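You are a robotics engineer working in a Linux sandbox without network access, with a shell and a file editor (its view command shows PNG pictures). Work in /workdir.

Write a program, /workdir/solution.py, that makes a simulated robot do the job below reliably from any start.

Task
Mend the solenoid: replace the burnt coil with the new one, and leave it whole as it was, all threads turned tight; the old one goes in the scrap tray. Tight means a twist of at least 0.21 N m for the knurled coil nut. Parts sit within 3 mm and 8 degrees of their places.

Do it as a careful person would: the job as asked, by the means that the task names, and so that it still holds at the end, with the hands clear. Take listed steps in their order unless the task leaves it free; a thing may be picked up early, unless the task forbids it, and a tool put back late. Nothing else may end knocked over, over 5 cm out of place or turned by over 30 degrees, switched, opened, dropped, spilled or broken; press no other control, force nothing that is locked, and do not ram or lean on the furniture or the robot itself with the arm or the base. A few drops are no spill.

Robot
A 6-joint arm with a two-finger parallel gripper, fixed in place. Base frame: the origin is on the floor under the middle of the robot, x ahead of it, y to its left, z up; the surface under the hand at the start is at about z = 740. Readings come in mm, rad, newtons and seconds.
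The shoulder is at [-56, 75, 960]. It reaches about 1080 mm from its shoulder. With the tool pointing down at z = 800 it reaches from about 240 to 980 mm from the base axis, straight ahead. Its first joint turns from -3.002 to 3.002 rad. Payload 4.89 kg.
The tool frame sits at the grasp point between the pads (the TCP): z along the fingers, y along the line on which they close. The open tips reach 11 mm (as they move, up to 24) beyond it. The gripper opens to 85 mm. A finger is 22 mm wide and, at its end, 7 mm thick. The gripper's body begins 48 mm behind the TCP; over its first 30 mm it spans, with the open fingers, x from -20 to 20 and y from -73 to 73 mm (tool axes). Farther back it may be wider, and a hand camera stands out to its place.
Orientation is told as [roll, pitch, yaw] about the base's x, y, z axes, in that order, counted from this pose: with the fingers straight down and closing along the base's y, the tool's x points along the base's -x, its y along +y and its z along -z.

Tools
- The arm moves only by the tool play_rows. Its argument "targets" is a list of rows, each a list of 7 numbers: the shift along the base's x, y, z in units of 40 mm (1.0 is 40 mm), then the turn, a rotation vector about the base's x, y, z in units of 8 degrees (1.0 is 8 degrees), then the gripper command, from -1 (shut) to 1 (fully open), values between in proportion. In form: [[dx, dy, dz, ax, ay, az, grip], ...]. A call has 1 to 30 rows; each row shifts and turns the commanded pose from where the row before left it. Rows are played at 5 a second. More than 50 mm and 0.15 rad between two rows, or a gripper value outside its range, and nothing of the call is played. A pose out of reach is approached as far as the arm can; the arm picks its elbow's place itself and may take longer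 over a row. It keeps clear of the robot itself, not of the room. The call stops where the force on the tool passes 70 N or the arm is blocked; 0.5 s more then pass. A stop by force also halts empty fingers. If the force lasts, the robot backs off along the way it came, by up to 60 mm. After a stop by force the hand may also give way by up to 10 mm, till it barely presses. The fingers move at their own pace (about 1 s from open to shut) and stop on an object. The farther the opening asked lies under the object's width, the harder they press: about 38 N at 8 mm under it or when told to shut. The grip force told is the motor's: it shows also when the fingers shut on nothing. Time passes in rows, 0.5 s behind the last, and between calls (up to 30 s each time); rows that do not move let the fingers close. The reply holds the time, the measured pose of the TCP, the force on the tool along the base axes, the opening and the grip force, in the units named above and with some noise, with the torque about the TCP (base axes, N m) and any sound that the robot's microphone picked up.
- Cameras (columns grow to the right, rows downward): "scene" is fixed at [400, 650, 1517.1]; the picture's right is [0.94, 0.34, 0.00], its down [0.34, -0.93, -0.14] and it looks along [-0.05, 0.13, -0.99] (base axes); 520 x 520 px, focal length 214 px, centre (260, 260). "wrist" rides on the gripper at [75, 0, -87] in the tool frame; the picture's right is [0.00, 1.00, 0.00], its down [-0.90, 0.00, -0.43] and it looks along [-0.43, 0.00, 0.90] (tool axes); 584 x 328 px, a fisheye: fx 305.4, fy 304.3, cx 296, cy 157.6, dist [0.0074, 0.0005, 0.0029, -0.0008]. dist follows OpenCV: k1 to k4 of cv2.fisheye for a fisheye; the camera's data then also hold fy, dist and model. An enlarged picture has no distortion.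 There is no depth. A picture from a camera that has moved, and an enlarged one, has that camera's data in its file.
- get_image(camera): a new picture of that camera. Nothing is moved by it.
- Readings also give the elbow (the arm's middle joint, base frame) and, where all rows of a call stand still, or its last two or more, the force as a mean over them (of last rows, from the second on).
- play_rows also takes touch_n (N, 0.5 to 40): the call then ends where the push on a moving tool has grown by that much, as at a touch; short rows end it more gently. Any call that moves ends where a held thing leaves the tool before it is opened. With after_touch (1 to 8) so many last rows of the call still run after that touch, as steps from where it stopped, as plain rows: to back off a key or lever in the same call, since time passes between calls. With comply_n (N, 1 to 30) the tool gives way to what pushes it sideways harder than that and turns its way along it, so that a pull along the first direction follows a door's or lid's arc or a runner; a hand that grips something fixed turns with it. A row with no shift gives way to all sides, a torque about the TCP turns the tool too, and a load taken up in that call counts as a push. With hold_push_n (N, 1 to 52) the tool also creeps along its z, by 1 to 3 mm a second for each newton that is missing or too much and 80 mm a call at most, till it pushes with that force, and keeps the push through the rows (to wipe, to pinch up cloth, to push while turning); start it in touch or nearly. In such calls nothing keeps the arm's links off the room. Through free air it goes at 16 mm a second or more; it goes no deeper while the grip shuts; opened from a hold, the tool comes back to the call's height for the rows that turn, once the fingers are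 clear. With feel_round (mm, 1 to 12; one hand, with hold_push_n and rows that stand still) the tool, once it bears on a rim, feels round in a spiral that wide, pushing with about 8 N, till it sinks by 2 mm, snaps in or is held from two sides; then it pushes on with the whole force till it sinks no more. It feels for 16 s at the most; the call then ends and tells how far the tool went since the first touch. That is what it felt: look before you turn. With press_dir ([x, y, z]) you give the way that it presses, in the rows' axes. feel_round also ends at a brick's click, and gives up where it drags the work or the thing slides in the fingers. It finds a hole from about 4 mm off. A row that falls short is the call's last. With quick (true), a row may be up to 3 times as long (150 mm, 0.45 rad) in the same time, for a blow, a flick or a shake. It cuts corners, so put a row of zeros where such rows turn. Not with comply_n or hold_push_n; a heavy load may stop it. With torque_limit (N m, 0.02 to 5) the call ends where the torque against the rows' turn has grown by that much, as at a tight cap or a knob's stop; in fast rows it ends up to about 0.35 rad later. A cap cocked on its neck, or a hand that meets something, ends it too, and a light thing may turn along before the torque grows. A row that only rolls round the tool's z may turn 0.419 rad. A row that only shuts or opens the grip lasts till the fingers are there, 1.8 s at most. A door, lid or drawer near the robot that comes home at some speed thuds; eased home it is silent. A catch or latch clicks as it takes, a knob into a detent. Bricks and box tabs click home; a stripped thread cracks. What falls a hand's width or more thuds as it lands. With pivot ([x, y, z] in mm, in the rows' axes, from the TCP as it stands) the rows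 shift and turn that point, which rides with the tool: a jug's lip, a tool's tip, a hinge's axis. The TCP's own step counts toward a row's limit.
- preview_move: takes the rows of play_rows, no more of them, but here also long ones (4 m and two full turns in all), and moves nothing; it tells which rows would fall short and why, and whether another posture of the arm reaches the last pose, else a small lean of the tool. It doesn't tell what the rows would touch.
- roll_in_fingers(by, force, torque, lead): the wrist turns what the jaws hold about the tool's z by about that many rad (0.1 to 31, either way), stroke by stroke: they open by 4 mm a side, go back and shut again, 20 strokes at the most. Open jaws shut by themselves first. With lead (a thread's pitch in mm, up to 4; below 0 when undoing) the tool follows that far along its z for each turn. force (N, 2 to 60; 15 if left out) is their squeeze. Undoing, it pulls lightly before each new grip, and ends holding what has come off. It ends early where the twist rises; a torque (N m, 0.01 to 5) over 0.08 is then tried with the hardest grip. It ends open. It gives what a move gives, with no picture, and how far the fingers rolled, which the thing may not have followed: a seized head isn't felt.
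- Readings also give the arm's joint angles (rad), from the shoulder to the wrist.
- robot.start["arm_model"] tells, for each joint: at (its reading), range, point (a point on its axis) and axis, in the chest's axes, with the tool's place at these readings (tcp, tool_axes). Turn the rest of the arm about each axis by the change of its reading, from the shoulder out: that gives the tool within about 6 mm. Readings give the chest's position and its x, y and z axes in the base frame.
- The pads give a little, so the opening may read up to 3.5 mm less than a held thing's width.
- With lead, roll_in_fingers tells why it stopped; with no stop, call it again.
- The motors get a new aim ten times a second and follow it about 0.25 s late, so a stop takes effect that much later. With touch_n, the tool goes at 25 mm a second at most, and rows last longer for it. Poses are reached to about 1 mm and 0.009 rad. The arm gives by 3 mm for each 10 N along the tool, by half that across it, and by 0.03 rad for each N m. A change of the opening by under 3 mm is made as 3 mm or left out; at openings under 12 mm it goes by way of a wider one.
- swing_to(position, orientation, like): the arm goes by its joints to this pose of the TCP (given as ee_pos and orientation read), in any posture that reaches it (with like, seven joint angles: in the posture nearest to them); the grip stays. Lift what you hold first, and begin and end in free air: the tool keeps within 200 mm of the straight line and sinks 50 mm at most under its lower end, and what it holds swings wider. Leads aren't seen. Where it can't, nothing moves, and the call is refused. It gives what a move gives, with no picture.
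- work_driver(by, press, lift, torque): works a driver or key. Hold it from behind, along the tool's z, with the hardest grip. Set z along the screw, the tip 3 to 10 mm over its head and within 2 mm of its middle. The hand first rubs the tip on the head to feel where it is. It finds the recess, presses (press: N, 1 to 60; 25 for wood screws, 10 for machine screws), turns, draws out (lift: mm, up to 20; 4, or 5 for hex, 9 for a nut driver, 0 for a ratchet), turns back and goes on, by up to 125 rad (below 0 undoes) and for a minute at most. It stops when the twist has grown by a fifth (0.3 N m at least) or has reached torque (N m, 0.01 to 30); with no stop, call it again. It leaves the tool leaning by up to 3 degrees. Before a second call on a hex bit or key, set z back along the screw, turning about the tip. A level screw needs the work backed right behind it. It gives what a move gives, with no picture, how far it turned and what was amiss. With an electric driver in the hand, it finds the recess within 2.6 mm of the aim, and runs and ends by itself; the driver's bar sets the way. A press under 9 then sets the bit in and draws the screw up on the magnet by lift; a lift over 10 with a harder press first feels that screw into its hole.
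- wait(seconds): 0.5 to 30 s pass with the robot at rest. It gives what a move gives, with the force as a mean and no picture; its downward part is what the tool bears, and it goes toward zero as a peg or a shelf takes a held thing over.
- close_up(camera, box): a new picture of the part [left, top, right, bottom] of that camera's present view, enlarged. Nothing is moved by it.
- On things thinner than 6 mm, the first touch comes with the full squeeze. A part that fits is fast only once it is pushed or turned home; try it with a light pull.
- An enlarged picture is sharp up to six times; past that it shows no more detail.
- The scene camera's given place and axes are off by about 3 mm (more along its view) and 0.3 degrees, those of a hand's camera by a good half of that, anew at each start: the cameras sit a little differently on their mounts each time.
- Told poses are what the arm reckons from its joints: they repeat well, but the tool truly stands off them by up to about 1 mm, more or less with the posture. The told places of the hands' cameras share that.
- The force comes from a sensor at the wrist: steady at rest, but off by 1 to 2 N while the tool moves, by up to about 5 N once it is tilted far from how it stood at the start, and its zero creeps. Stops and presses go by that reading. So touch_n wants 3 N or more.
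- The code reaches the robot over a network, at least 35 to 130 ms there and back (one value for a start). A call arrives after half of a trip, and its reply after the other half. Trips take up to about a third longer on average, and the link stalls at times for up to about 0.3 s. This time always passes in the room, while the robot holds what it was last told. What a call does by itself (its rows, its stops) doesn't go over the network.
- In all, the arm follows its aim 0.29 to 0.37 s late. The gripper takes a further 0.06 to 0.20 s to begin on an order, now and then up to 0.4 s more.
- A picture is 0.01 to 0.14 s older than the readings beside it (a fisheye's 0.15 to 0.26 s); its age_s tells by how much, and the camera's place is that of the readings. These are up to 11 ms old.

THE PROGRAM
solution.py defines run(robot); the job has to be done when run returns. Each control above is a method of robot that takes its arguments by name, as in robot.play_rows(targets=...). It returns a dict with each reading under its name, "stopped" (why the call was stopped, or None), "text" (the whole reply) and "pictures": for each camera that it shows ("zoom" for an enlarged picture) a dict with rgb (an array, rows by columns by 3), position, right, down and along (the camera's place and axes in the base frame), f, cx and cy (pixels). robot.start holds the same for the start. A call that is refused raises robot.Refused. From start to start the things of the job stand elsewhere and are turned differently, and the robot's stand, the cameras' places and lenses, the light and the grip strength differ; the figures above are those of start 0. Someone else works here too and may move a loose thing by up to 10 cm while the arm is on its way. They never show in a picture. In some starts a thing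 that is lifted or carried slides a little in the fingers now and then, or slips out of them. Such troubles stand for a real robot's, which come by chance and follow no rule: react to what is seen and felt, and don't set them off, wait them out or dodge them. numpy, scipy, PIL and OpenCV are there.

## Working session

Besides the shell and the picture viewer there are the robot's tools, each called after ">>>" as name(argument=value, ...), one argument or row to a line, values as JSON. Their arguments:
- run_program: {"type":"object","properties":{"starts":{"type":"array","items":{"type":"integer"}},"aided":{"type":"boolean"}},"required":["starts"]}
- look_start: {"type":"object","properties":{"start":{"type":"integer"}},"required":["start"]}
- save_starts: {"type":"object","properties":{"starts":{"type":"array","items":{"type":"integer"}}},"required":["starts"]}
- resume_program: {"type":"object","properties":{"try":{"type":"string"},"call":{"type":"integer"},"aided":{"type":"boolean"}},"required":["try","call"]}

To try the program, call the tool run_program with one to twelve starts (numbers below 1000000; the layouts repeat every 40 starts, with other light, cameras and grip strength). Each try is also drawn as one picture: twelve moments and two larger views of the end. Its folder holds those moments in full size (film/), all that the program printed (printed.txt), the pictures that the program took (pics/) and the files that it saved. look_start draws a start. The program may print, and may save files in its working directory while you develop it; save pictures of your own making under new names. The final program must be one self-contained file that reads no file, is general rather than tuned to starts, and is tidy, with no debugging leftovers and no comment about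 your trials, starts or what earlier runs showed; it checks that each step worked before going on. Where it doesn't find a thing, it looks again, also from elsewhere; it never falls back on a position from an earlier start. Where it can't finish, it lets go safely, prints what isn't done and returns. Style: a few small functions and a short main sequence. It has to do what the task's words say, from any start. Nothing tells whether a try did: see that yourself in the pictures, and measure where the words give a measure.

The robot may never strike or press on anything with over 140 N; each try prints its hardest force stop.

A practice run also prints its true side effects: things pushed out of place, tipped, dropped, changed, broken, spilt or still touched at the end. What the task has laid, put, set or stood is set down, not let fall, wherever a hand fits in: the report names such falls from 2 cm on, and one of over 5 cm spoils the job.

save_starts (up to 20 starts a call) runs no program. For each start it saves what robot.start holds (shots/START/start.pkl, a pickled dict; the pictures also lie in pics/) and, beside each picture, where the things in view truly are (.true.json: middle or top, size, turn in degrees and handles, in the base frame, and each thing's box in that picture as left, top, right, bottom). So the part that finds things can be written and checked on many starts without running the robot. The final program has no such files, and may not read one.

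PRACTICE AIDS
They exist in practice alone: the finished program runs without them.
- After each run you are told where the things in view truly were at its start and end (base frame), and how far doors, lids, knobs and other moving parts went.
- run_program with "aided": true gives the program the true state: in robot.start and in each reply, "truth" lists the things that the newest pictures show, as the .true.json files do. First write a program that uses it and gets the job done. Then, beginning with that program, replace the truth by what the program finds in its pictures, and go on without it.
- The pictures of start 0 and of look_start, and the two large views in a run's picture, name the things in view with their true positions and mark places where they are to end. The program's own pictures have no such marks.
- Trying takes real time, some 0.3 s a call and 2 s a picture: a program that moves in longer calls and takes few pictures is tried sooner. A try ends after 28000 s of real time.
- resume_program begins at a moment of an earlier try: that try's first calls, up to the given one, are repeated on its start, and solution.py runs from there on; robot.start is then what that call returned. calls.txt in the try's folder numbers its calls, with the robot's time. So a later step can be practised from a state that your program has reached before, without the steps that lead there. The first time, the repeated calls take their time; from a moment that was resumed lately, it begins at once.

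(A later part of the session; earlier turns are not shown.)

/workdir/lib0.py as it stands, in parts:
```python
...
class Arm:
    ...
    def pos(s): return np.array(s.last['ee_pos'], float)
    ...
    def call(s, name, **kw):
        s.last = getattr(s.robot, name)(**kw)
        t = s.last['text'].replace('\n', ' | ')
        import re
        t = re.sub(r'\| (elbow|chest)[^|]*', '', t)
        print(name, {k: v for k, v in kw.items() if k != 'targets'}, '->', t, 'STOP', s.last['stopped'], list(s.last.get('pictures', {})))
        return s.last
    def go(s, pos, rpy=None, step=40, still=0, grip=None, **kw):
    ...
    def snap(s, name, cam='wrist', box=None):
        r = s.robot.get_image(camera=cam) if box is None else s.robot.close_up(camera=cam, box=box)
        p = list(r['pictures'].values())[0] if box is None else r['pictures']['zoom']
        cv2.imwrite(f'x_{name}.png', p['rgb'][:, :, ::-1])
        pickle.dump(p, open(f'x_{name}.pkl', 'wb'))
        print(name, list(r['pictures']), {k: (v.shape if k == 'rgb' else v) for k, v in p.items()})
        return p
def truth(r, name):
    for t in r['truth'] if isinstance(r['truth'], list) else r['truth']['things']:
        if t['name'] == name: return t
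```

>>> run_program(
  starts=[0],
  aided=true,
)

```text
start 0: the program ran to its end; ended at 28 s after 28 calls; force stops 0; side effects: none; picture: runs/002_start0/film.png
truly, at the start (base frame, mm): new coil middle [278.0, 770.0, 762.0], turned 86.0 degrees; knurled coil nut middle [537.0, 608.0, 860.0], turned -45.0 degrees; burnt coil middle [532.0, 603.0, 832.0], turned -45.0 degrees; scrap tray top [700.0, 474.0, 744.0], turned -45.0 degrees
truly, at the end (base frame, mm): new coil middle [278.0, 770.0, 762.0], turned 86.0 degrees; knurled coil nut middle [537.0, 608.0, 860.0], turned -45.0 degrees; burnt coil middle [532.0, 603.0, 832.0], turned -45.0 degrees; scrap tray top [700.0, 474.0, 744.0], turned -45.0 degrees; leaflet middle [690.0, 853.0, 873.0], turned -39.0 degrees
 orientation: [0.002, 0.0, 2.354] | force: [-0.1, -0.2, -0.2] | ft_torque: [0.04, 0.0, 0.0] | gripper_width: 85.2 | grasp_force: 0.1 | joint angles: [1.126, 0.885, 0.0, 1.093, 1.976, 1.571, -1.227] | joints allow a turn about the tool's z of: [4.189, -1.745]  STOP None []
f ['wrist'] {'position': array([332.1, 716.1, 918.8]), 'right': array([-0.7095, -0.7047,  0.003 ]), 'down': array([-0.6359,  0.6421,  0.4282]), 'along': array([-0.3036,  0.3019, -0.9037]), 'f': 305.4, 'cx': 296.0, 'cy': 157.6, 'fy': 304.3, 'dist': array([ 0.0074,  0.0005,  0.0029, -0.0008]), 'model': 'fisheye', 'age_s': 0.165, 'rgb': (328, 584, 3)}
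fz ['zoom'] {'position': array([332. , 716. , 918.8]), 'right': array([-0.7098, -0.7044,  0.003 ]), 'down': array([-0.6356,  0.6423,  0.4282]), 'along': array([-0.3035,  0.302 , -0.9037]), 'f': 1060.1, 'cx': 291.8, 'cy': 282.6, 'age_s': 0.158, 'rgb': (584, 584, 3)}
play_rows {} -> time_s: 28.3 | ee_pos: [278.5, 769.5, 833.0] | orientation: [-0.004, 0.002, -2.356] | force: [0.1, -0.7, 0.0] | ft_torque: [0.1, 0.01, 0.0] | gripper_width: 85.2 | grasp_force: 0.0 | joint angles: [1.126, 0.881, 0.0, 1.098, 1.983, 1.569, -2.803] | joints allow a turn about the tool's z of: [5.76, -0.175]  STOP None []
g ['wrist'] {'position': array([332.2, 821.7, 920.6]), 'right': array([ 0.7068, -0.7074, -0.0018]), 'down': array([-0.6384, -0.6389,  0.429 ]), 'along': array([-0.3047, -0.3021, -0.9033]), 'f': 305.4, 'cx': 296.0, 'cy': 157.6, 'fy': 304.3, 'dist': array([ 0.0074,  0.0005,  0.0029, -0.0008]), 'model': 'fisheye', 'age_s': 0.181, 'rgb': (328, 584, 3)}
gz ['zoom'] {'position': array([332.2, 821.6, 920.6]), 'right': array([ 0.7066, -0.7076, -0.0018]), 'down': array([-0.6387, -0.6387,  0.429 ]), 'along': array([-0.3048, -0.302 , -0.9033]), 'f': 1060.1, 'cx': 291.8, 'cy': 282.6, 'age_s': 0.164, 'rgb': (584, 584, 3)}
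[{'name': 'new coil', 'centre': [278.0, 770.0, 762.0], 'size': [40.0, 53.0, 44.0], 'yaw': 86.0, 'tilt': 0, 'foot_top_z': [740.0, 784.0]}, {'name': 'knurled coil nut', 'centre': [537.0, 608.0, 860.0], 'size': [28.0, 28.0, 13.0], 'yaw': -45.0, 'tilt': 0, 'foot_top_z': [854.0, 867.0]}, {'name': 'burnt coil', 'centre': [532.0, 603.0, 832.0], 'size': [40.0, 53.0, 44.0], 'yaw': -45.0, 'tilt': 0, 'foot_top_z': [810.0, 854.0]}, {'name': 'scrap tray', 'top': [700.0, 474.0, 744.0], 'size': [160.0, 120.0], 'yaw': -45.0}, {'name': 'leaflet', 'centre': [690.0, 853.0, 873.0], 'size': [420.0, 193.0, 265.0], 'yaw': -39.0, 'tilt': 0, 'foot_top_z': [740.0, 1005.0]}]
```

```bash
cd /workdir; ls runs/002_start0 runs/002_start0/*/ | head -100; cut -c1-330 runs/002_start0/printed.txt | head -14; cat > mont.py <<'EOF'
import sys,cv2,numpy as np
out=sys.argv[1]; cols=int(sys.argv[2]); fs=sys.argv[3:]
ims=[cv2.imread(f) for f in fs]
H=max(i.shape[0] for i in ims); W=max(i.shape[1] for i in ims)
t=[]
for f,i in zip(fs,ims):
    c=np.zeros((H,W,3),np.uint8); c[:i.shape[0],:i.shape[1]]=i
    cv2.putText(c,f[-34:],(3,14),0,0.45,(0,255,255),1); t.append(c)
while len(t)%cols: t.append(t[0]*0)
cv2.imwrite(out,np.vstack([np.hstack(t[i:i+cols]) for i in range(0,len(t),cols)]))
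EOF
```

```text
runs/002_start0:
calls.txt
film
film.png
pics
printed.txt
solution.py
x_a.pkl
x_a.png
x_b.pkl
x_b.png
x_b2.pkl
x_b2.png
x_b2z.pkl
x_b2z.png
x_bz.pkl
x_bz.png
x_c.pkl
x_c.png
x_cz.pkl
x_cz.png
x_d.pkl
x_d.png
x_dz.pkl
x_dz.png
x_e.pkl
x_e.png
x_ez.pkl
x_ez.png
x_f.pkl
x_f.png
x_fz.pkl
x_fz.png
x_g.pkl
x_g.png
x_gz.pkl
x_gz.png
x_sheet.pkl
x_sheet.png
x_sheetz.pkl
x_sheetz.png

runs/002_start0/film/:
00_0s.png
01_0s.png
02_6s.png
03_6s.png
04_12s.png
05_12s.png
06_21s.png
07_21s.png
08_28s.png
09_28s.png
10_28s.png
11_28s.png

runs/002_start0/pics/:
000_scene.json
000_scene.png
000_wrist.json
000_wrist.png
002_wrist.json
002_wrist.png
004_wrist.json
004_wrist.png
005_zoom.json
005_zoom.png
008_wrist.json
008_wrist.png
009_zoom.json
009_zoom.png
011_wrist.json
011_wrist.png
012_zoom.json
012_zoom.png
016_wrist.json
016_wrist.png
017_zoom.json
017_zoom.png
019_wrist.json
019_wrist.png
020_zoom.json
020_zoom.png
024_wrist.json
024_wrist.png
025_zoom.json
025_zoom.png
027_wrist.json
027_wrist.png
028_zoom.json
028_zoom.png
031_wrist.json
031_wrist.png
032_zoom.json
032_zoom.png
[{'name': 'new coil', 'centre': [278.0, 770.0, 762.0], 'size': [40.0, 53.0, 44.0], 'yaw': 86.0, 'tilt': 0, 'foot_top_z': [740.0, 784.0]}, {'name': 'knurled coil nut', 'centre': [537.0, 608.0, 860.0], 'size': [28.0, 28.0, 13.0], 'yaw': -45.0, 'tilt': 0, 'foot_top_z': [854.0, 867.0]}, {'name': 'burnt coil', 'centre': [532.0, 603.0
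play_rows {} -> time_s: 2.5 | ee_pos: [494.5, 565.4, 1010.0] | orientation: [-0.002, 0.002, 0.783] | force: [-0.3, 0.1, 0.4] | ft_torque: [-0.01, -0.06, 0.0] | gripper_width: 85.2 | grasp_force: 0.0 | joint angles: [0.728, 0.532, 0.0, 1.229, 1.761, 1.573, -0.056] | joints allow a turn about the tool's z of: [2.967, -2.967]  STOP
a ['wrist'] {'position': array([ 442. ,  512.1, 1097.3]), 'right': array([-0.7056,  0.7086, -0.0032]), 'down': array([0.6389, 0.6382, 0.4295]), 'along': array([ 0.3064,  0.301 , -0.9031]), 'f': 305.4, 'cx': 296.0, 'cy': 157.6, 'fy': 304.3, 'dist': array([ 0.0074,  0.0005,  0.0029, -0.0008]), 'model': 'fisheye', 'age_s': 0.169, '
play_rows {} -> time_s: 4.0 | ee_pos: [495.3, 565.4, 1010.6] | orientation: [0.002, -0.503, 0.784] | force: [0.4, 0.5, -0.1] | ft_torque: [-0.01, 0.1, -0.01] | gripper_width: 85.2 | grasp_force: 0.0 | joint angles: [0.714, 0.358, 0.0, 1.7, 2.559, 1.534, -0.061] | joints allow a turn about the tool's z of: [2.967, -2.967]  STOP N
sheet ['wrist'] {'position': array([ 419.6,  488.8, 1051.2]), 'right': array([-0.7065,  0.7077,  0.0008]), 'down': array([0.4146, 0.413 , 0.8109]), 'along': array([ 0.5736,  0.5732, -0.5852]), 'f': 305.4, 'cx': 296.0, 'cy': 157.6, 'fy': 304.3, 'dist': array([ 0.0074,  0.0005,  0.0029, -0.0008]), 'model': 'fisheye', 'age_s': 0.18
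sheetz ['zoom'] {'position': array([ 419.6,  488.8, 1051.1]), 'right': array([-7.065e-01,  7.077e-01,  7.000e-04]), 'down': array([0.4146, 0.413 , 0.8109]), 'along': array([ 0.5736,  0.5732, -0.5852]), 'f': 404.2, 'cx': 294.0, 'cy': 267.2, 'age_s': 0.182, 'rgb': (584, 584, 3)}
play_rows {} -> time_s: 5.6 | ee_pos: [535.9, 608.1, 908.6] | orientation: [0.003, -0.002, 0.784] | force: [0.4, -0.1, -0.5] | ft_torque: [0.03, 0.05, -0.01] | gripper_width: 85.2 | grasp_force: 0.1 | joint angles: [0.731, 0.742, 0.0, 1.147, 1.892, 1.567, -0.052] | joints allow a turn about the tool's z of: [2.967, -2.967]  STOP
b ['wrist'] {'position': array([483.5, 554.1, 995.6]), 'right': array([-0.7058,  0.7084,  0.0021]), 'down': array([0.6398, 0.6361, 0.4312]), 'along': array([ 0.3042,  0.3057, -0.9023]), 'f': 305.4, 'cx': 296.0, 'cy': 157.6, 'fy': 304.3, 'dist': array([ 0.0074,  0.0005,  0.0029, -0.0008]), 'model': 'fisheye', 'age_s': 0.179, 'rgb
bz ['zoom'] {'position': array([483.5, 554. , 995.6]), 'right': array([-0.7057,  0.7085,  0.0021]), 'down': array([0.6397, 0.6359, 0.4316]), 'along': array([ 0.3044,  0.306 , -0.9021]), 'f': 1060.1, 'cx': 291.8, 'cy': 282.6, 'age_s': 0.162, 'rgb': (584, 584, 3)}
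play_rows {} -> time_s: 7.5 | ee_pos: [487.6, 558.3, 860.8] | orientation: [-0.003, -0.596, 0.794] | force: [0.9, 1.3, 0.4] | ft_torque: [-0.13, 0.18, -0.01] | gripper_width: 85.2 | grasp_force: 0.0 | joint angles: [0.71, 0.576, 0.0, 1.911, 3.082, 1.527, -0.07] | joints allow a turn about the tool's z of: [2.967, -2.967]  STOP N
b2 ['wrist'] {'position': array([410.6, 478.9, 890.9]), 'right': array([-0.7112,  0.703 , -0.004 ]), 'down': array([0.3536, 0.3627, 0.8622]), 'along': array([ 0.6076,  0.6118, -0.5065]), 'f': 305.4, 'cx': 296.0, 'cy': 157.6, 'fy': 304.3, 'dist': array([ 0.0074,  0.0005,  0.0029, -0.0008]), 'model': 'fisheye', 'age_s': 0.182, 'rg
b2z ['zoom'] {'position': array([410.6, 478.9, 890.9]), 'right': array([-0.7111,  0.703 , -0.0039]), 'down': array([0.354 , 0.3628, 0.8619]), 'along': array([ 0.6074,  0.6116, -0.5069]), 'f': 664.2, 'cx': 291.8, 'cy': 285.3, 'age_s': 0.185, 'rgb': (584, 584, 3)}
play_rows {} -> time_s: 9.3 | ee_pos: [487.3, 559.0, 940.1] | orientation: [-0.002, -0.005, 0.785] | force: [-0.2, 0.1, -0.4] | ft_torque: [0.0, -0.03, -0.01] | gripper_width: 85.2 | grasp_force: 0.0 | joint angles: [0.726, 0.553, 0.0, 1.382, 1.941, 1.571, -0.059] | joints allow a turn about the tool's z of: [2.967, -2.967]  STO
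play_rows {} -> time_s: 12.4 | ee_pos: [537.0, 608.2, 909.6] | orientation: [0.002, 0.004, 2.358] | force: [-0.4, -0.4, -0.3] | ft_torque: [0.04, -0.06, 0.0] | gripper_width: 85.2 | grasp_force: 0.1 | joint angles: [0.733, 0.747, 0.0, 1.136, 1.881, 1.574, -1.625] | joints allow a turn about the tool's z of: [4.538, -1.396]  STOP
```

```bash
cd /workdir/runs/002_start0; python3 -c "
import cv2
i=cv2.imread('x_sheetz.png'); cv2.imwrite('/workdir/v/sheet.png',cv2.resize(cv2.rotate(i,cv2.ROTATE_180),None,fx=1.8,fy=1.8,interpolation=cv2.INTER_CUBIC))"; python3 ../../mont.py ../../v/m1.png 3 x_a.png x_b.png x_b2.png x_c.png x_d.png x_e.png x_f.png x_g.png x_sheet.png;  python3 ../../mont.py ../../v/m2.png 3 x_bz.png x_b2z.png x_cz.png  x_ez.png x_fz.png x_gz.png
```

```text
(no output)
```

View /workdir/v/sheet.png

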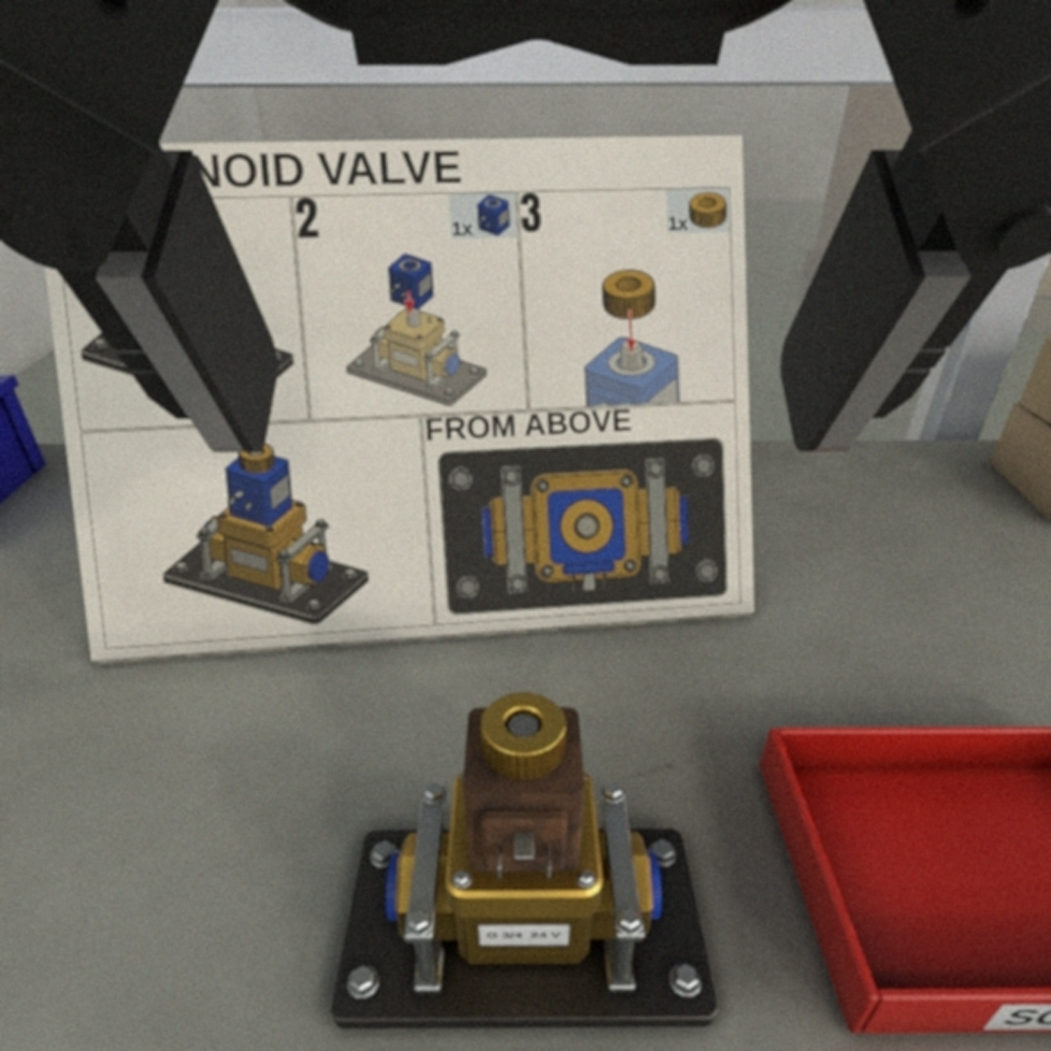

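View /workdir/v/m1.png

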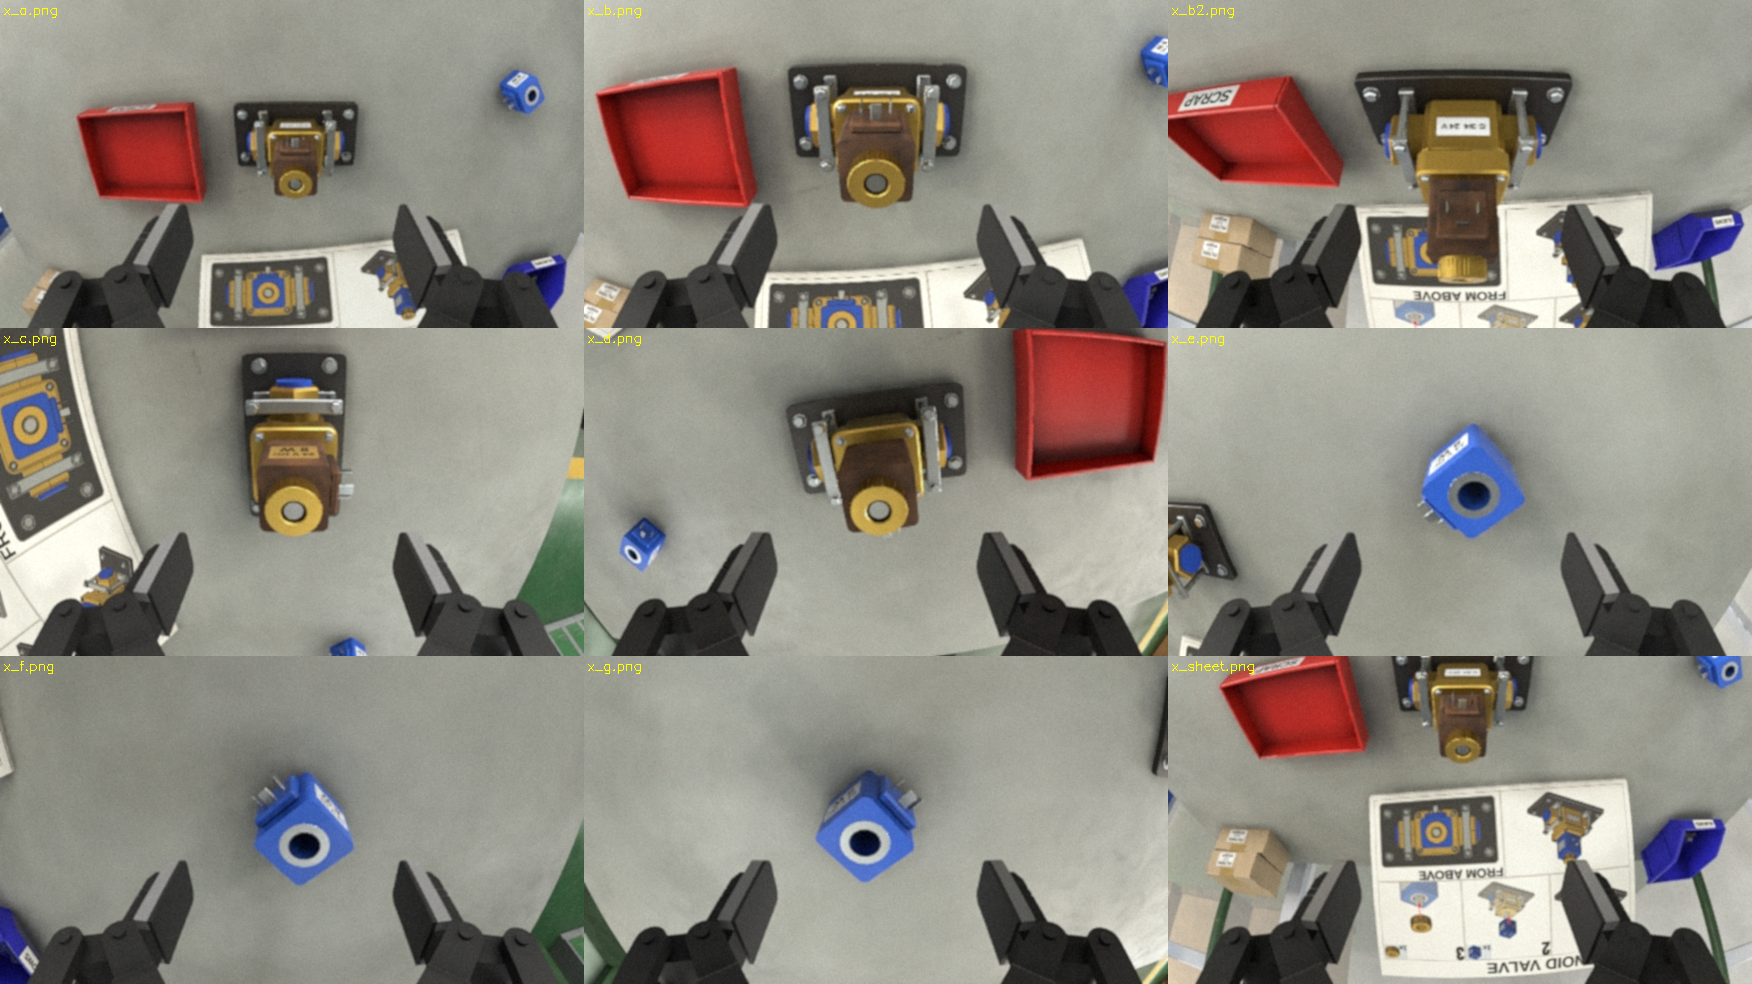

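View /workdir/v/m2.png

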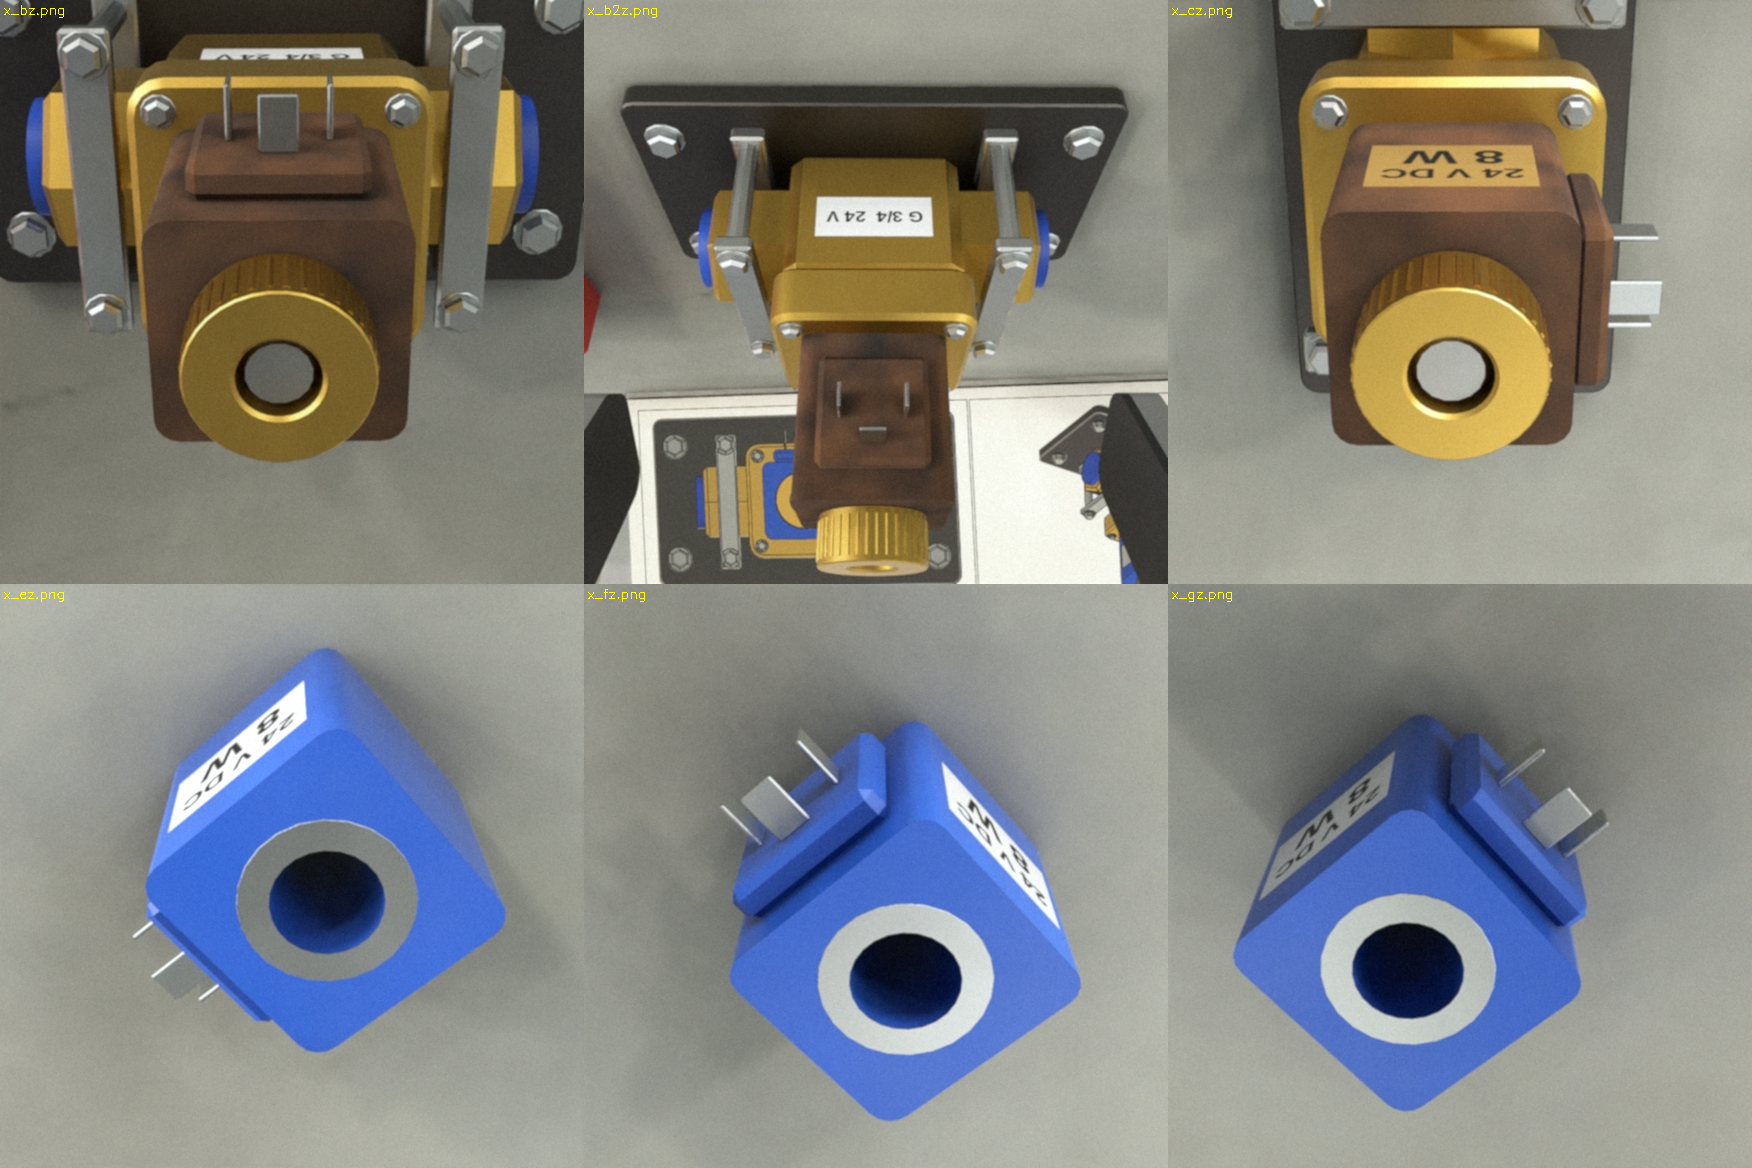

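```bash
cd /workdir; cat lib0.py > solution.py; cat >> solution.py <<'EOF'
def G(w): return w / 42.5 - 1
def run(robot):
    a = Arm(robot)
    nut = np.array([537.4, 608.1, 860])
    y = np.radians(45); u = np.array([np.cos(y), np.sin(y), 0])
    a.go(nut + [0, 0, 100], [0, 0, y], grip=G(45))
    a.go([*nut[:2], 880], [0, 0, y], step=20, still=2)
    a.go([*nut[:2], 880], [0, 0, y], step=20, still=2)
    a.snap('a'); a.snap('az', box=[196, 128, 396, 328])
    a.go(a.pos, grip=G(20), still=3)
    a.snap('b'); a.snap('bz', box=[196, 128, 396, 328])
    for i in range(3):
        r = a.call('roll_in_fingers', by=-6.28, lead=-1.5, torque=1.0, force=30)
        a.snap(f'c{i}z', box=[196, 128, 396, 328])
        print(truth(a.robot.get_image(camera='wrist'), 'knurled coil nut'))
        if r['grasp_force'] > 3: break
EOF
```

```text
(no output)
```

>>> run_program(
  starts=[0],
  aided=true,
)

```text
start 0: the program ran to its end; ended at 125 s after 17 calls; force stops 0; side effects: none; picture: runs/003_start0/film.png
truly, at the start (base frame, mm): new coil middle [278.0, 770.0, 762.0], turned 86.0 degrees; knurled coil nut middle [537.0, 608.0, 860.0], turned -45.0 degrees; burnt coil middle [532.0, 603.0, 832.0], turned -45.0 degrees; scrap tray top [700.0, 474.0, 744.0], turned -45.0 degrees
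truly, at the end (base frame, mm): new coil middle [278.0, 770.0, 762.0], turned 86.0 degrees; knurled coil nut middle [537.0, 608.0, 866.0], turned -46.0 degrees; burnt coil middle [532.0, 603.0, 832.0], turned -45.0 degrees; scrap tray top [700.0, 474.0, 744.0], turned -45.0 degrees; scrap tray middle [700.0, 474.0, 755.0], turned -45.0 degrees; leaflet middle [690.0, 853.0, 873.0], turned -39.0 degrees
81.0, 'age_s': 0.173, 'rgb': (584, 584, 3)}
roll_in_fingers {'by': -6.28, 'lead': -1.5, 'torque': 1.0, 'force': 30} -> time_s: 46.5 | ee_pos: [536.4, 608.2, 882.1] | orientation: [-0.004, -0.002, 0.777] | force: [-0.4, -0.6, -0.3] | mean force: [-0.06, -0.43, -0.32] | ft_torque: [0.09, -0.07, -0.01] | gripper_width: 42.0 | grasp_force: 0.1 | joint angles: [0.733, 0.768, 0.0, 1.173, 1.943, 1.574, -0.044] | fingers rolled: -6.283 | strokes: 4 STOP None []
c0z ['zoom'] {'position': array([483.3, 555.2, 969.4]), 'right': array([-0.7005,  0.7136, -0.0043]), 'down': array([0.6428, 0.6337, 0.4306]), 'along': array([ 0.3101,  0.2988, -0.9025]), 'f': 766.2, 'cx': 291.8, 'cy': 81.0, 'age_s': 0.165, 'rgb': (584, 584, 3)}
{'name': 'knurled coil nut', 'centre': [537.0, 608.0, 862.0], 'size': [28.0, 28.0, 13.0], 'yaw': -46.0, 'tilt': 0, 'foot_top_z': [856.0, 869.0]}
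roll_in_fingers {'by': -6.28, 'lead': -1.5, 'torque': 1.0, 'force': 30} -> time_s: 85.8 | ee_pos: [536.5, 608.3, 884.4] | orientation: [-0.014, 0.002, 0.772] | force: [-0.1, -0.4, -0.4] | mean force: [0.12, -0.49, -0.34] | ft_torque: [0.06, -0.01, -0.01] | gripper_width: 42.0 | grasp_force: 0.1 | joint angles: [0.737, 0.768, 0.0, 1.166, 1.934, 1.585, -0.035] | fingers rolled: -6.283 | strokes: 4 STOP None []
c1z ['zoom'] {'position': array([482.8, 556.5, 971.7]), 'right': array([-0.6969,  0.717 , -0.0146]), 'down': array([0.6438, 0.6345, 0.4278]), 'along': array([ 0.3161,  0.2887, -0.9038]), 'f': 766.2, 'cx': 291.8, 'cy': 81.0, 'age_s': 0.182, 'rgb': (584, 584, 3)}
{'name': 'knurled coil nut', 'centre': [537.0, 608.0, 864.0], 'size': [28.0, 28.0, 13.0], 'yaw': -46.0, 'tilt': 0, 'foot_top_z': [857.0, 870.0]}
roll_in_fingers {'by': -6.28, 'lead': -1.5, 'torque': 1.0, 'force': 30} -> time_s: 125.2 | ee_pos: [536.5, 609.0, 886.6] | orientation: [-0.026, 0.002, 0.769] | force: [0.2, -0.3, -0.2] | mean force: [0.1, -0.25, -0.35] | ft_torque: [0.05, 0.04, -0.02] | gripper_width: 42.0 | grasp_force: 0.1 | joint angles: [0.74, 0.768, 0.0, 1.161, 1.929, 1.597, -0.028] | fingers rolled: -6.283 | strokes: 4 STOP None []
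c2z ['zoom'] {'position': array([481.7, 557.7, 974.1]), 'right': array([-0.6951,  0.7184, -0.027 ]), 'down': array([0.6414, 0.6366, 0.4282]), 'along': array([ 0.3248,  0.2803, -0.9033]), 'f': 766.2, 'cx': 291.8, 'cy': 81.0, 'age_s': 0.169, 'rgb': (584, 584, 3)}
{'name': 'knurled coil nut', 'centre': [537.0, 608.0, 866.0], 'size': [28.0, 28.0, 13.0], 'yaw': -46.0, 'tilt': 0, 'foot_top_z': [859.0, 872.0]}
```

```bash
cd /workdir/runs/003_start0; cut -c1-360 printed.txt | grep -v "^c.z"| head -9; cat calls.txt | cut -c1-200; python3 ../../mont.py ../../v/m1.png 3 x_a.png x_b.png x_az.png x_bz.png x_c0z.png x_c2z.png
```

```text
play_rows {} -> time_s: 2.5 | ee_pos: [537.5, 607.6, 959.3] | orientation: [0.003, 0.004, 0.787] | force: [-0.5, -0.2, -0.1] | ft_torque: [0.03, -0.08, 0.01] | gripper_width: 45.2 | grasp_force: 0.0 | joint angles: [0.73, 0.712, 0.0, 1.063, 1.773, 1.567, -0.058] | joints allow a turn about the tool's z of: [2.967, -2.967]  STOP None []
play_rows {} -> time_s: 4.4 | ee_pos: [537.1, 608.3, 880.4] | orientation: [-0.002, -0.005, 0.786] | force: [0.2, -0.2, 0.2] | mean force: [0.02, -0.12, 0.14] | ft_torque: [0.03, 0.03, -0.01] | gripper_width: 45.2 | grasp_force: 0.0 | joint angles: [0.731, 0.768, 0.0, 1.178, 1.953, 1.571, -0.054] | joints allow a turn about the tool's z of: [2.967, -2.967]  
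play_rows {} -> time_s: 5.7 | ee_pos: [537.1, 608.3, 880.4] | orientation: [-0.002, -0.005, 0.786] | force: [-0.1, -0.3, 0.1] | mean force: [-0.09, -0.26, 0.3] | ft_torque: [0.05, -0.01, 0.0] | gripper_width: 45.2 | grasp_force: 0.0 | joint angles: [0.731, 0.768, 0.0, 1.178, 1.953, 1.571, -0.054] | joints allow a turn about the tool's z of: [2.967, -2.967]  
a ['wrist'] {'position': array([484.5, 554.2, 967.4]), 'right': array([-0.7067,  0.7075, -0.0024]), 'down': array([0.6366, 0.6373, 0.4343]), 'along': array([ 0.3089,  0.3054, -0.9007]), 'f': 305.4, 'cx': 296.0, 'cy': 157.6, 'fy': 304.3, 'dist': array([ 0.0074,  0.0005,  0.0029, -0.0008]), 'model': 'fisheye', 'age_s': 0.189, 'rgb': (328, 584, 3)}
az ['zoom'] {'position': array([484.5, 554.2, 967.4]), 'right': array([-0.7067,  0.7075, -0.0024]), 'down': array([0.6366, 0.6373, 0.4343]), 'along': array([ 0.3089,  0.3054, -0.9007]), 'f': 766.2, 'cx': 291.8, 'cy': 81.0, 'age_s': 0.182, 'rgb': (584, 584, 3)}
play_rows {} -> time_s: 7.9 | ee_pos: [537.1, 608.5, 879.6] | orientation: [0.006, 0.0, 0.785] | force: [-0.1, 2.7, 0.3] | mean force: [-0.35, 1.73, 0.22] | ft_torque: [0.25, 0.21, -0.06] | gripper_width: 28.0 | grasp_force: 32.9 | joint angles: [0.73, 0.771, 0.0, 1.173, 1.943, 1.566, -0.056] | joints allow a turn about the tool's z of: [2.967, -2.967]  STOP
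b ['wrist'] {'position': array([484.9, 554.8, 966.9]), 'right': array([-0.7068,  0.7074,  0.0045]), 'down': array([0.6405, 0.6373, 0.4285]), 'along': array([ 0.3002,  0.3058, -0.9035]), 'f': 305.4, 'cx': 296.0, 'cy': 157.6, 'fy': 304.3, 'dist': array([ 0.0074,  0.0005,  0.0029, -0.0008]), 'model': 'fisheye', 'age_s': 0.179, 'rgb': (328, 584, 3)}
bz ['zoom'] {'position': array([484.9, 554.8, 966.9]), 'right': array([-0.7069,  0.7073,  0.0046]), 'down': array([0.6405, 0.6373, 0.4285]), 'along': array([ 0.3001,  0.3059, -0.9035]), 'f': 766.2, 'cx': 291.8, 'cy': 81.0, 'age_s': 0.173, 'rgb': (584, 584, 3)}
roll_in_fingers {'by': -6.28, 'lead': -1.5, 'torque': 1.0, 'force': 30} -> time_s: 46.5 | ee_pos: [536.4, 608.2, 882.1] | orientation: [-0.004, -0.002, 0.777] | force: [-0.4, -0.6, -0.3] | mean force: [-0.06, -0.43, -0.32] | ft_torque: [0.09, -0.07, -0.01] | gripper_width: 42.0 | grasp_force: 0.1 | joint angles: [0.733, 0.768, 0.0, 1.173, 1.943, 1.574, -0.04
1 2.5 s play_rows
2 4.4 s play_rows
3 5.7 s play_rows
4 5.7 s get_image
5 5.8 s close_up
6 7.9 s play_rows
7 7.9 s get_image
8 8.0 s close_up
9 46.5 s roll_in_fingers
10 46.5 s close_up
11 46.6 s get_image
12 85.8 s roll_in_fingers
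13 85.8 s close_up
14 85.9 s get_image
15 125.2 s roll_in_fingers
16 125.2 s close_up
17 125.3 s get_image
```

View /workdir/v/m1.png

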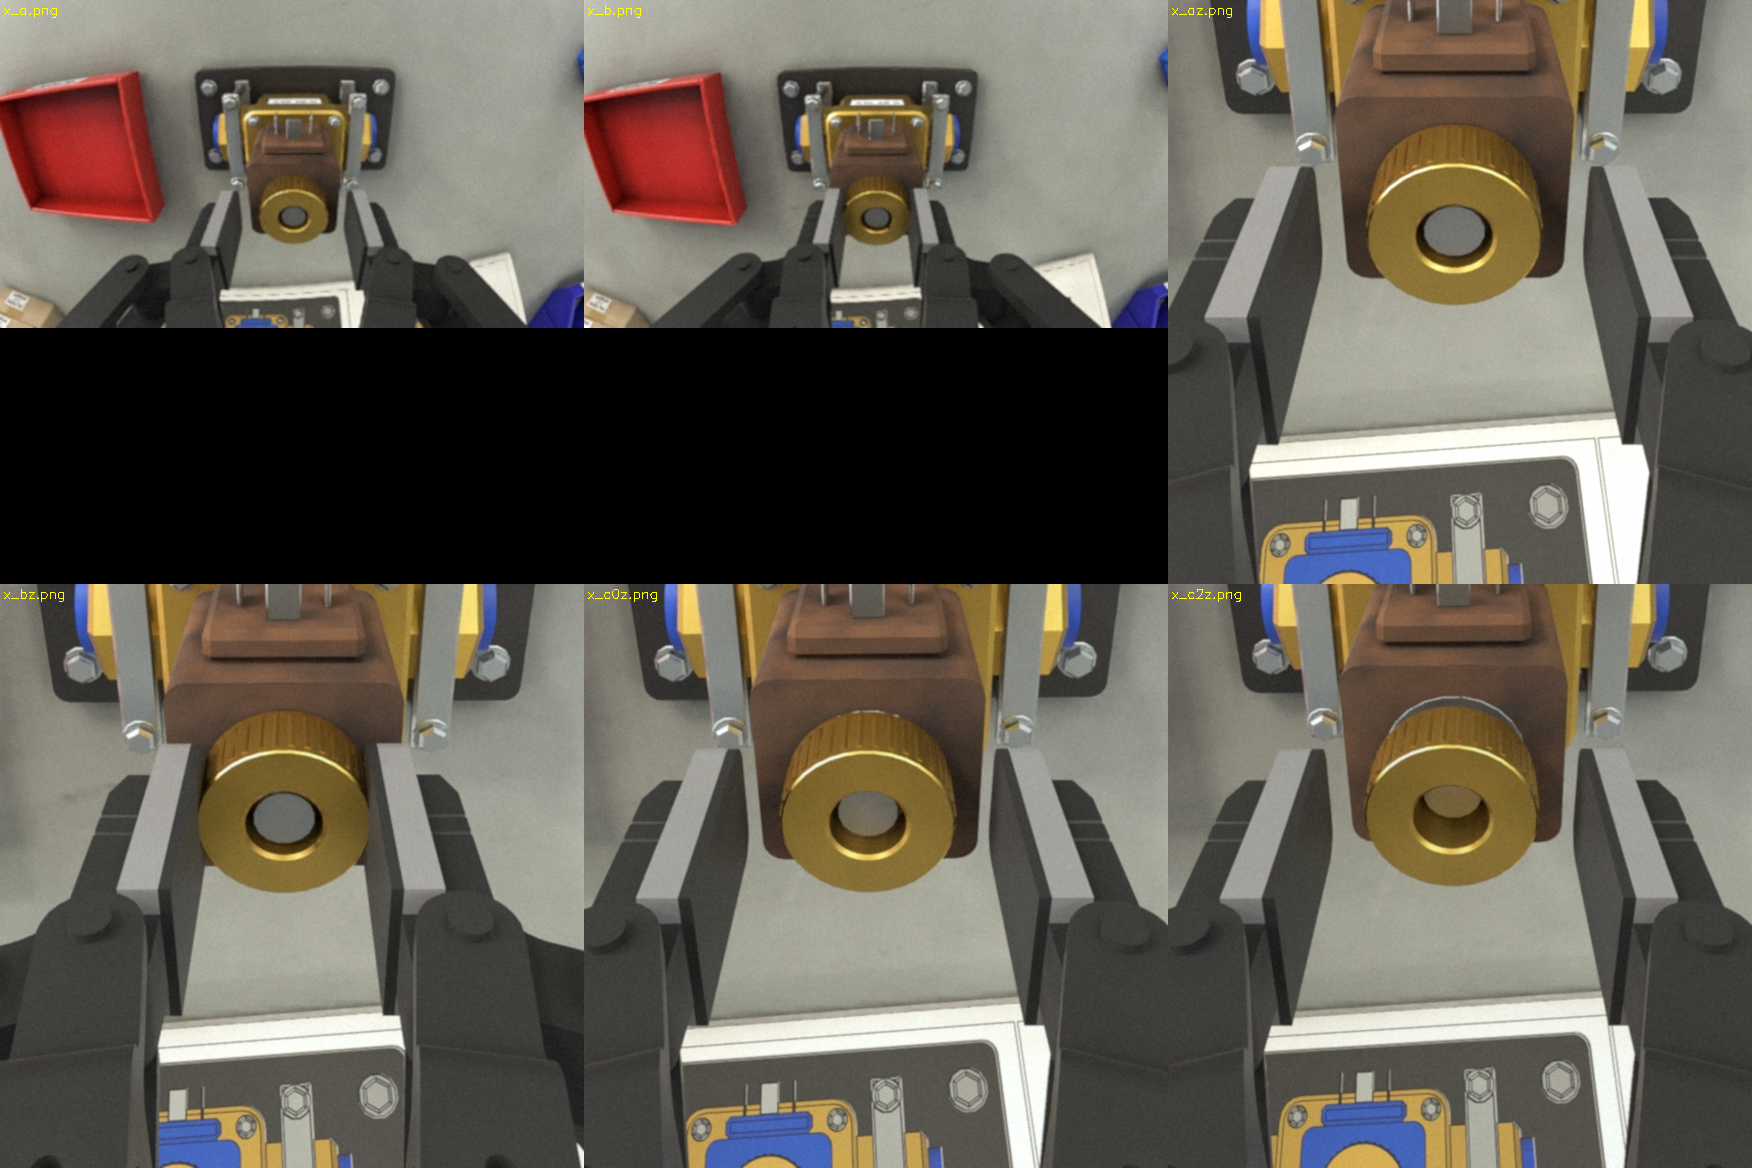

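```bash
cd /workdir; cat lib0.py > solution.py; cat >> solution.py <<'EOF'
def G(w): return w / 42.5 - 1
def T(a, name): print('TRUTH', truth(a.robot.get_image(camera='wrist'), name))
def run(robot):
    a = Arm(robot)
    nut = np.array([537.4, 608.1, 860])
    y = np.radians(45); u = np.array([np.cos(y), np.sin(y), 0]); v = np.array([-u[1], u[0], 0])
    a.grip = G(42)
    a.go([*nut[:2], 885.5], [0, 0, y], still=2)
    for i in range(3):
        r = a.call('roll_in_fingers', by=-12.56, lead=-1.75, torque=1.0, force=30)
        a.snap(f'c{i}z', box=[196, 128, 396, 328])
        T(a, 'knurled coil nut')
        if r['grasp_force'] > 3: break
    a.grip = -1
    a.go(a.pos + [0, 0, 25], [0, 0, y], step=10)
    a.snap('dz', box=[196, 128, 396, 328]); T(a, 'knurled coil nut')
    p = nut - 130 * u
    a.go([*p[:2], a.pos[2]])
    a.go([*p[:2], 775])
    a.go([*p[:2], 755], step=3, touch_n=4)
    a.go(a.pos, grip=G(45), still=2)
    T(a, 'knurled coil nut')
    a.go([*p[:2], 820]); a.snap('ez', box=[216, 80, 376, 240])
    a.go([*p[:2], 920], grip=G(60))
    a.go([*nut[:2], 910], [0, 0, y]); a.snap('fz', box=[216, 80, 376, 240])
    a.go([*nut[:2], 850], [0, 0, y], step=15)
    a.go(a.pos, grip=-1, still=3); a.snap('g')
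    a.go([*nut[:2], 920], [0, 0, y], step=5); a.snap('h'); T(a, 'burnt coil')
    a.go([700, 474, 920]); a.go([700, 474, 800])
    a.go([700, 474, 770], step=3, touch_n=4)
    a.go(a.pos, grip=G(60), still=2);  T(a, 'burnt coil')
    a.go([700, 474, 920], grip=1); a.snap('i')
    a.go([*nut[:2], 920], [0, 0, y]); a.snap('jz', box=[216, 80, 376, 240])
    a.go(nut - 70*u + [0, 0, 0], (Rot.from_euler('z', y) * Rot.from_euler('y', -0.6)).as_euler('xyz'))
    a.snap('kz', box=[216, 130, 376, 290])
    a.go(nut - 70*u + [0, 0, 80], [0,0,y])
EOF
```

```text
(no output)
```

>>> resume_program(
  try="003_start0",
  call=17,
  aided=true,
)

```text
start 0: the program ran to its end; ended at 332 s after 41 calls; force stops 0; side effects: none; picture: runs/004_start0/film.png
truly, at the start (base frame, mm): new coil middle [278.0, 770.0, 762.0], turned 86.0 degrees; knurled coil nut middle [537.0, 608.0, 860.0], turned -45.0 degrees; burnt coil middle [532.0, 603.0, 832.0], turned -45.0 degrees; scrap tray top [700.0, 474.0, 744.0], turned -45.0 degrees
truly, at the end (base frame, mm): new coil middle [278.0, 770.0, 762.0], turned 86.0 degrees; knurled coil nut middle [701.0, 474.0, 794.0], turned -90.0 degrees; burnt coil middle [695.0, 468.0, 766.0], turned -45.0 degrees; scrap tray top [700.0, 474.0, 744.0], turned -45.0 degrees; scrap tray middle [700.0, 474.0, 755.0], turned -45.0 degrees; leaflet middle [690.0, 853.0, 873.0], turned -39.0 degrees
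22, 0.0, 1.138, 2.059, 1.573, -0.316] | joints allow a turn about the tool's z of: [3.316, -2.618]  STOP None []
TRUTH {'name': 'burnt coil', 'centre': [695.0, 468.0, 766.0], 'size': [40.0, 53.0, 44.0], 'yaw': -45.0, 'tilt': 0, 'foot_top_z': [744.0, 788.0]}
play_rows {} -> time_s: 326.1 | ee_pos: [700.1, 474.7, 920.3] | orientation: [-0.001, 0.0, 0.785] | force: [0.0, -0.2, -0.3] | ft_torque: [0.03, -0.02, 0.0] | gripper_width: 85.2 | grasp_force: 0.0 | joint angles: [0.469, 0.799, 0.0, 1.012, 1.813, 1.573, -0.314] | joints allow a turn about the tool's z of: [3.316, -2.618]  STOP None []
i ['wrist'] {'position': array([ 647.4,  421.2, 1008. ]), 'right': array([-0.7061,  0.7081, -0.0036]), 'down': array([0.6381, 0.6388, 0.4298]), 'along': array([ 0.3067,  0.3012, -0.9029]), 'f': 305.4, 'cx': 296.0, 'cy': 157.6, 'fy': 304.3, 'dist': array([ 0.0074,  0.0005,  0.0029, -0.0008]), 'model': 'fisheye', 'age_s': 0.165, 'rgb': (328, 584, 3)}
play_rows {} -> time_s: 328.0 | ee_pos: [536.6, 607.7, 919.9] | orientation: [-0.005, 0.0, 0.786] | force: [-0.1, -0.2, -0.3] | ft_torque: [0.05, -0.02, 0.01] | gripper_width: 85.2 | grasp_force: 0.0 | joint angles: [0.733, 0.737, 0.0, 1.127, 1.864, 1.576, -0.052] | joints allow a turn about the tool's z of: [2.967, -2.967]  STOP None []
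jz ['zoom'] {'position': array([ 483.9,  554.5, 1007.5]), 'right': array([-0.7064,  0.7078, -0.0055]), 'down': array([0.6376, 0.6397, 0.4293]), 'along': array([ 0.3073,  0.2997, -0.9031]), 'f': 1060.1, 'cx': 291.8, 'cy': 282.6, 'age_s': 0.176, 'rgb': (584, 584, 3)}
play_rows {} -> time_s: 329.8 | ee_pos: [488.4, 559.1, 859.8] | orientation: [0.002, -0.606, 0.783] | force: [0.5, 0.6, -0.2] | ft_torque: [0.01, 0.1, 0.0] | gripper_width: 85.2 | grasp_force: 0.0 | joint angles: [0.71, 0.581, 0.0, 1.913, 3.098, 1.527, -0.061] | joints allow a turn about the tool's z of: [2.967, -2.967]  STOP None []
kz ['zoom'] {'position': array([410.5, 479.7, 889. ]), 'right': array([-7.061e-01,  7.081e-01,  7.000e-04]), 'down': array([0.3537, 0.3518, 0.8667]), 'along': array([ 0.6135,  0.6122, -0.4989]), 'f': 1019.6, 'cx': 291.8, 'cy': 96.6, 'age_s': 0.172, 'rgb': (584, 584, 3)}
play_rows {} -> time_s: 331.5 | ee_pos: [488.1, 558.3, 940.3] | orientation: [0.005, 0.002, 0.789] | force: [0.0, -0.2, -0.9] | ft_torque: [0.04, -0.02, -0.01] | gripper_width: 85.2 | grasp_force: 0.1 | joint angles: [0.724, 0.555, 0.0, 1.377, 1.93, 1.566, -0.065] | joints allow a turn about the tool's z of: [2.967, -2.967]  STOP None []
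```

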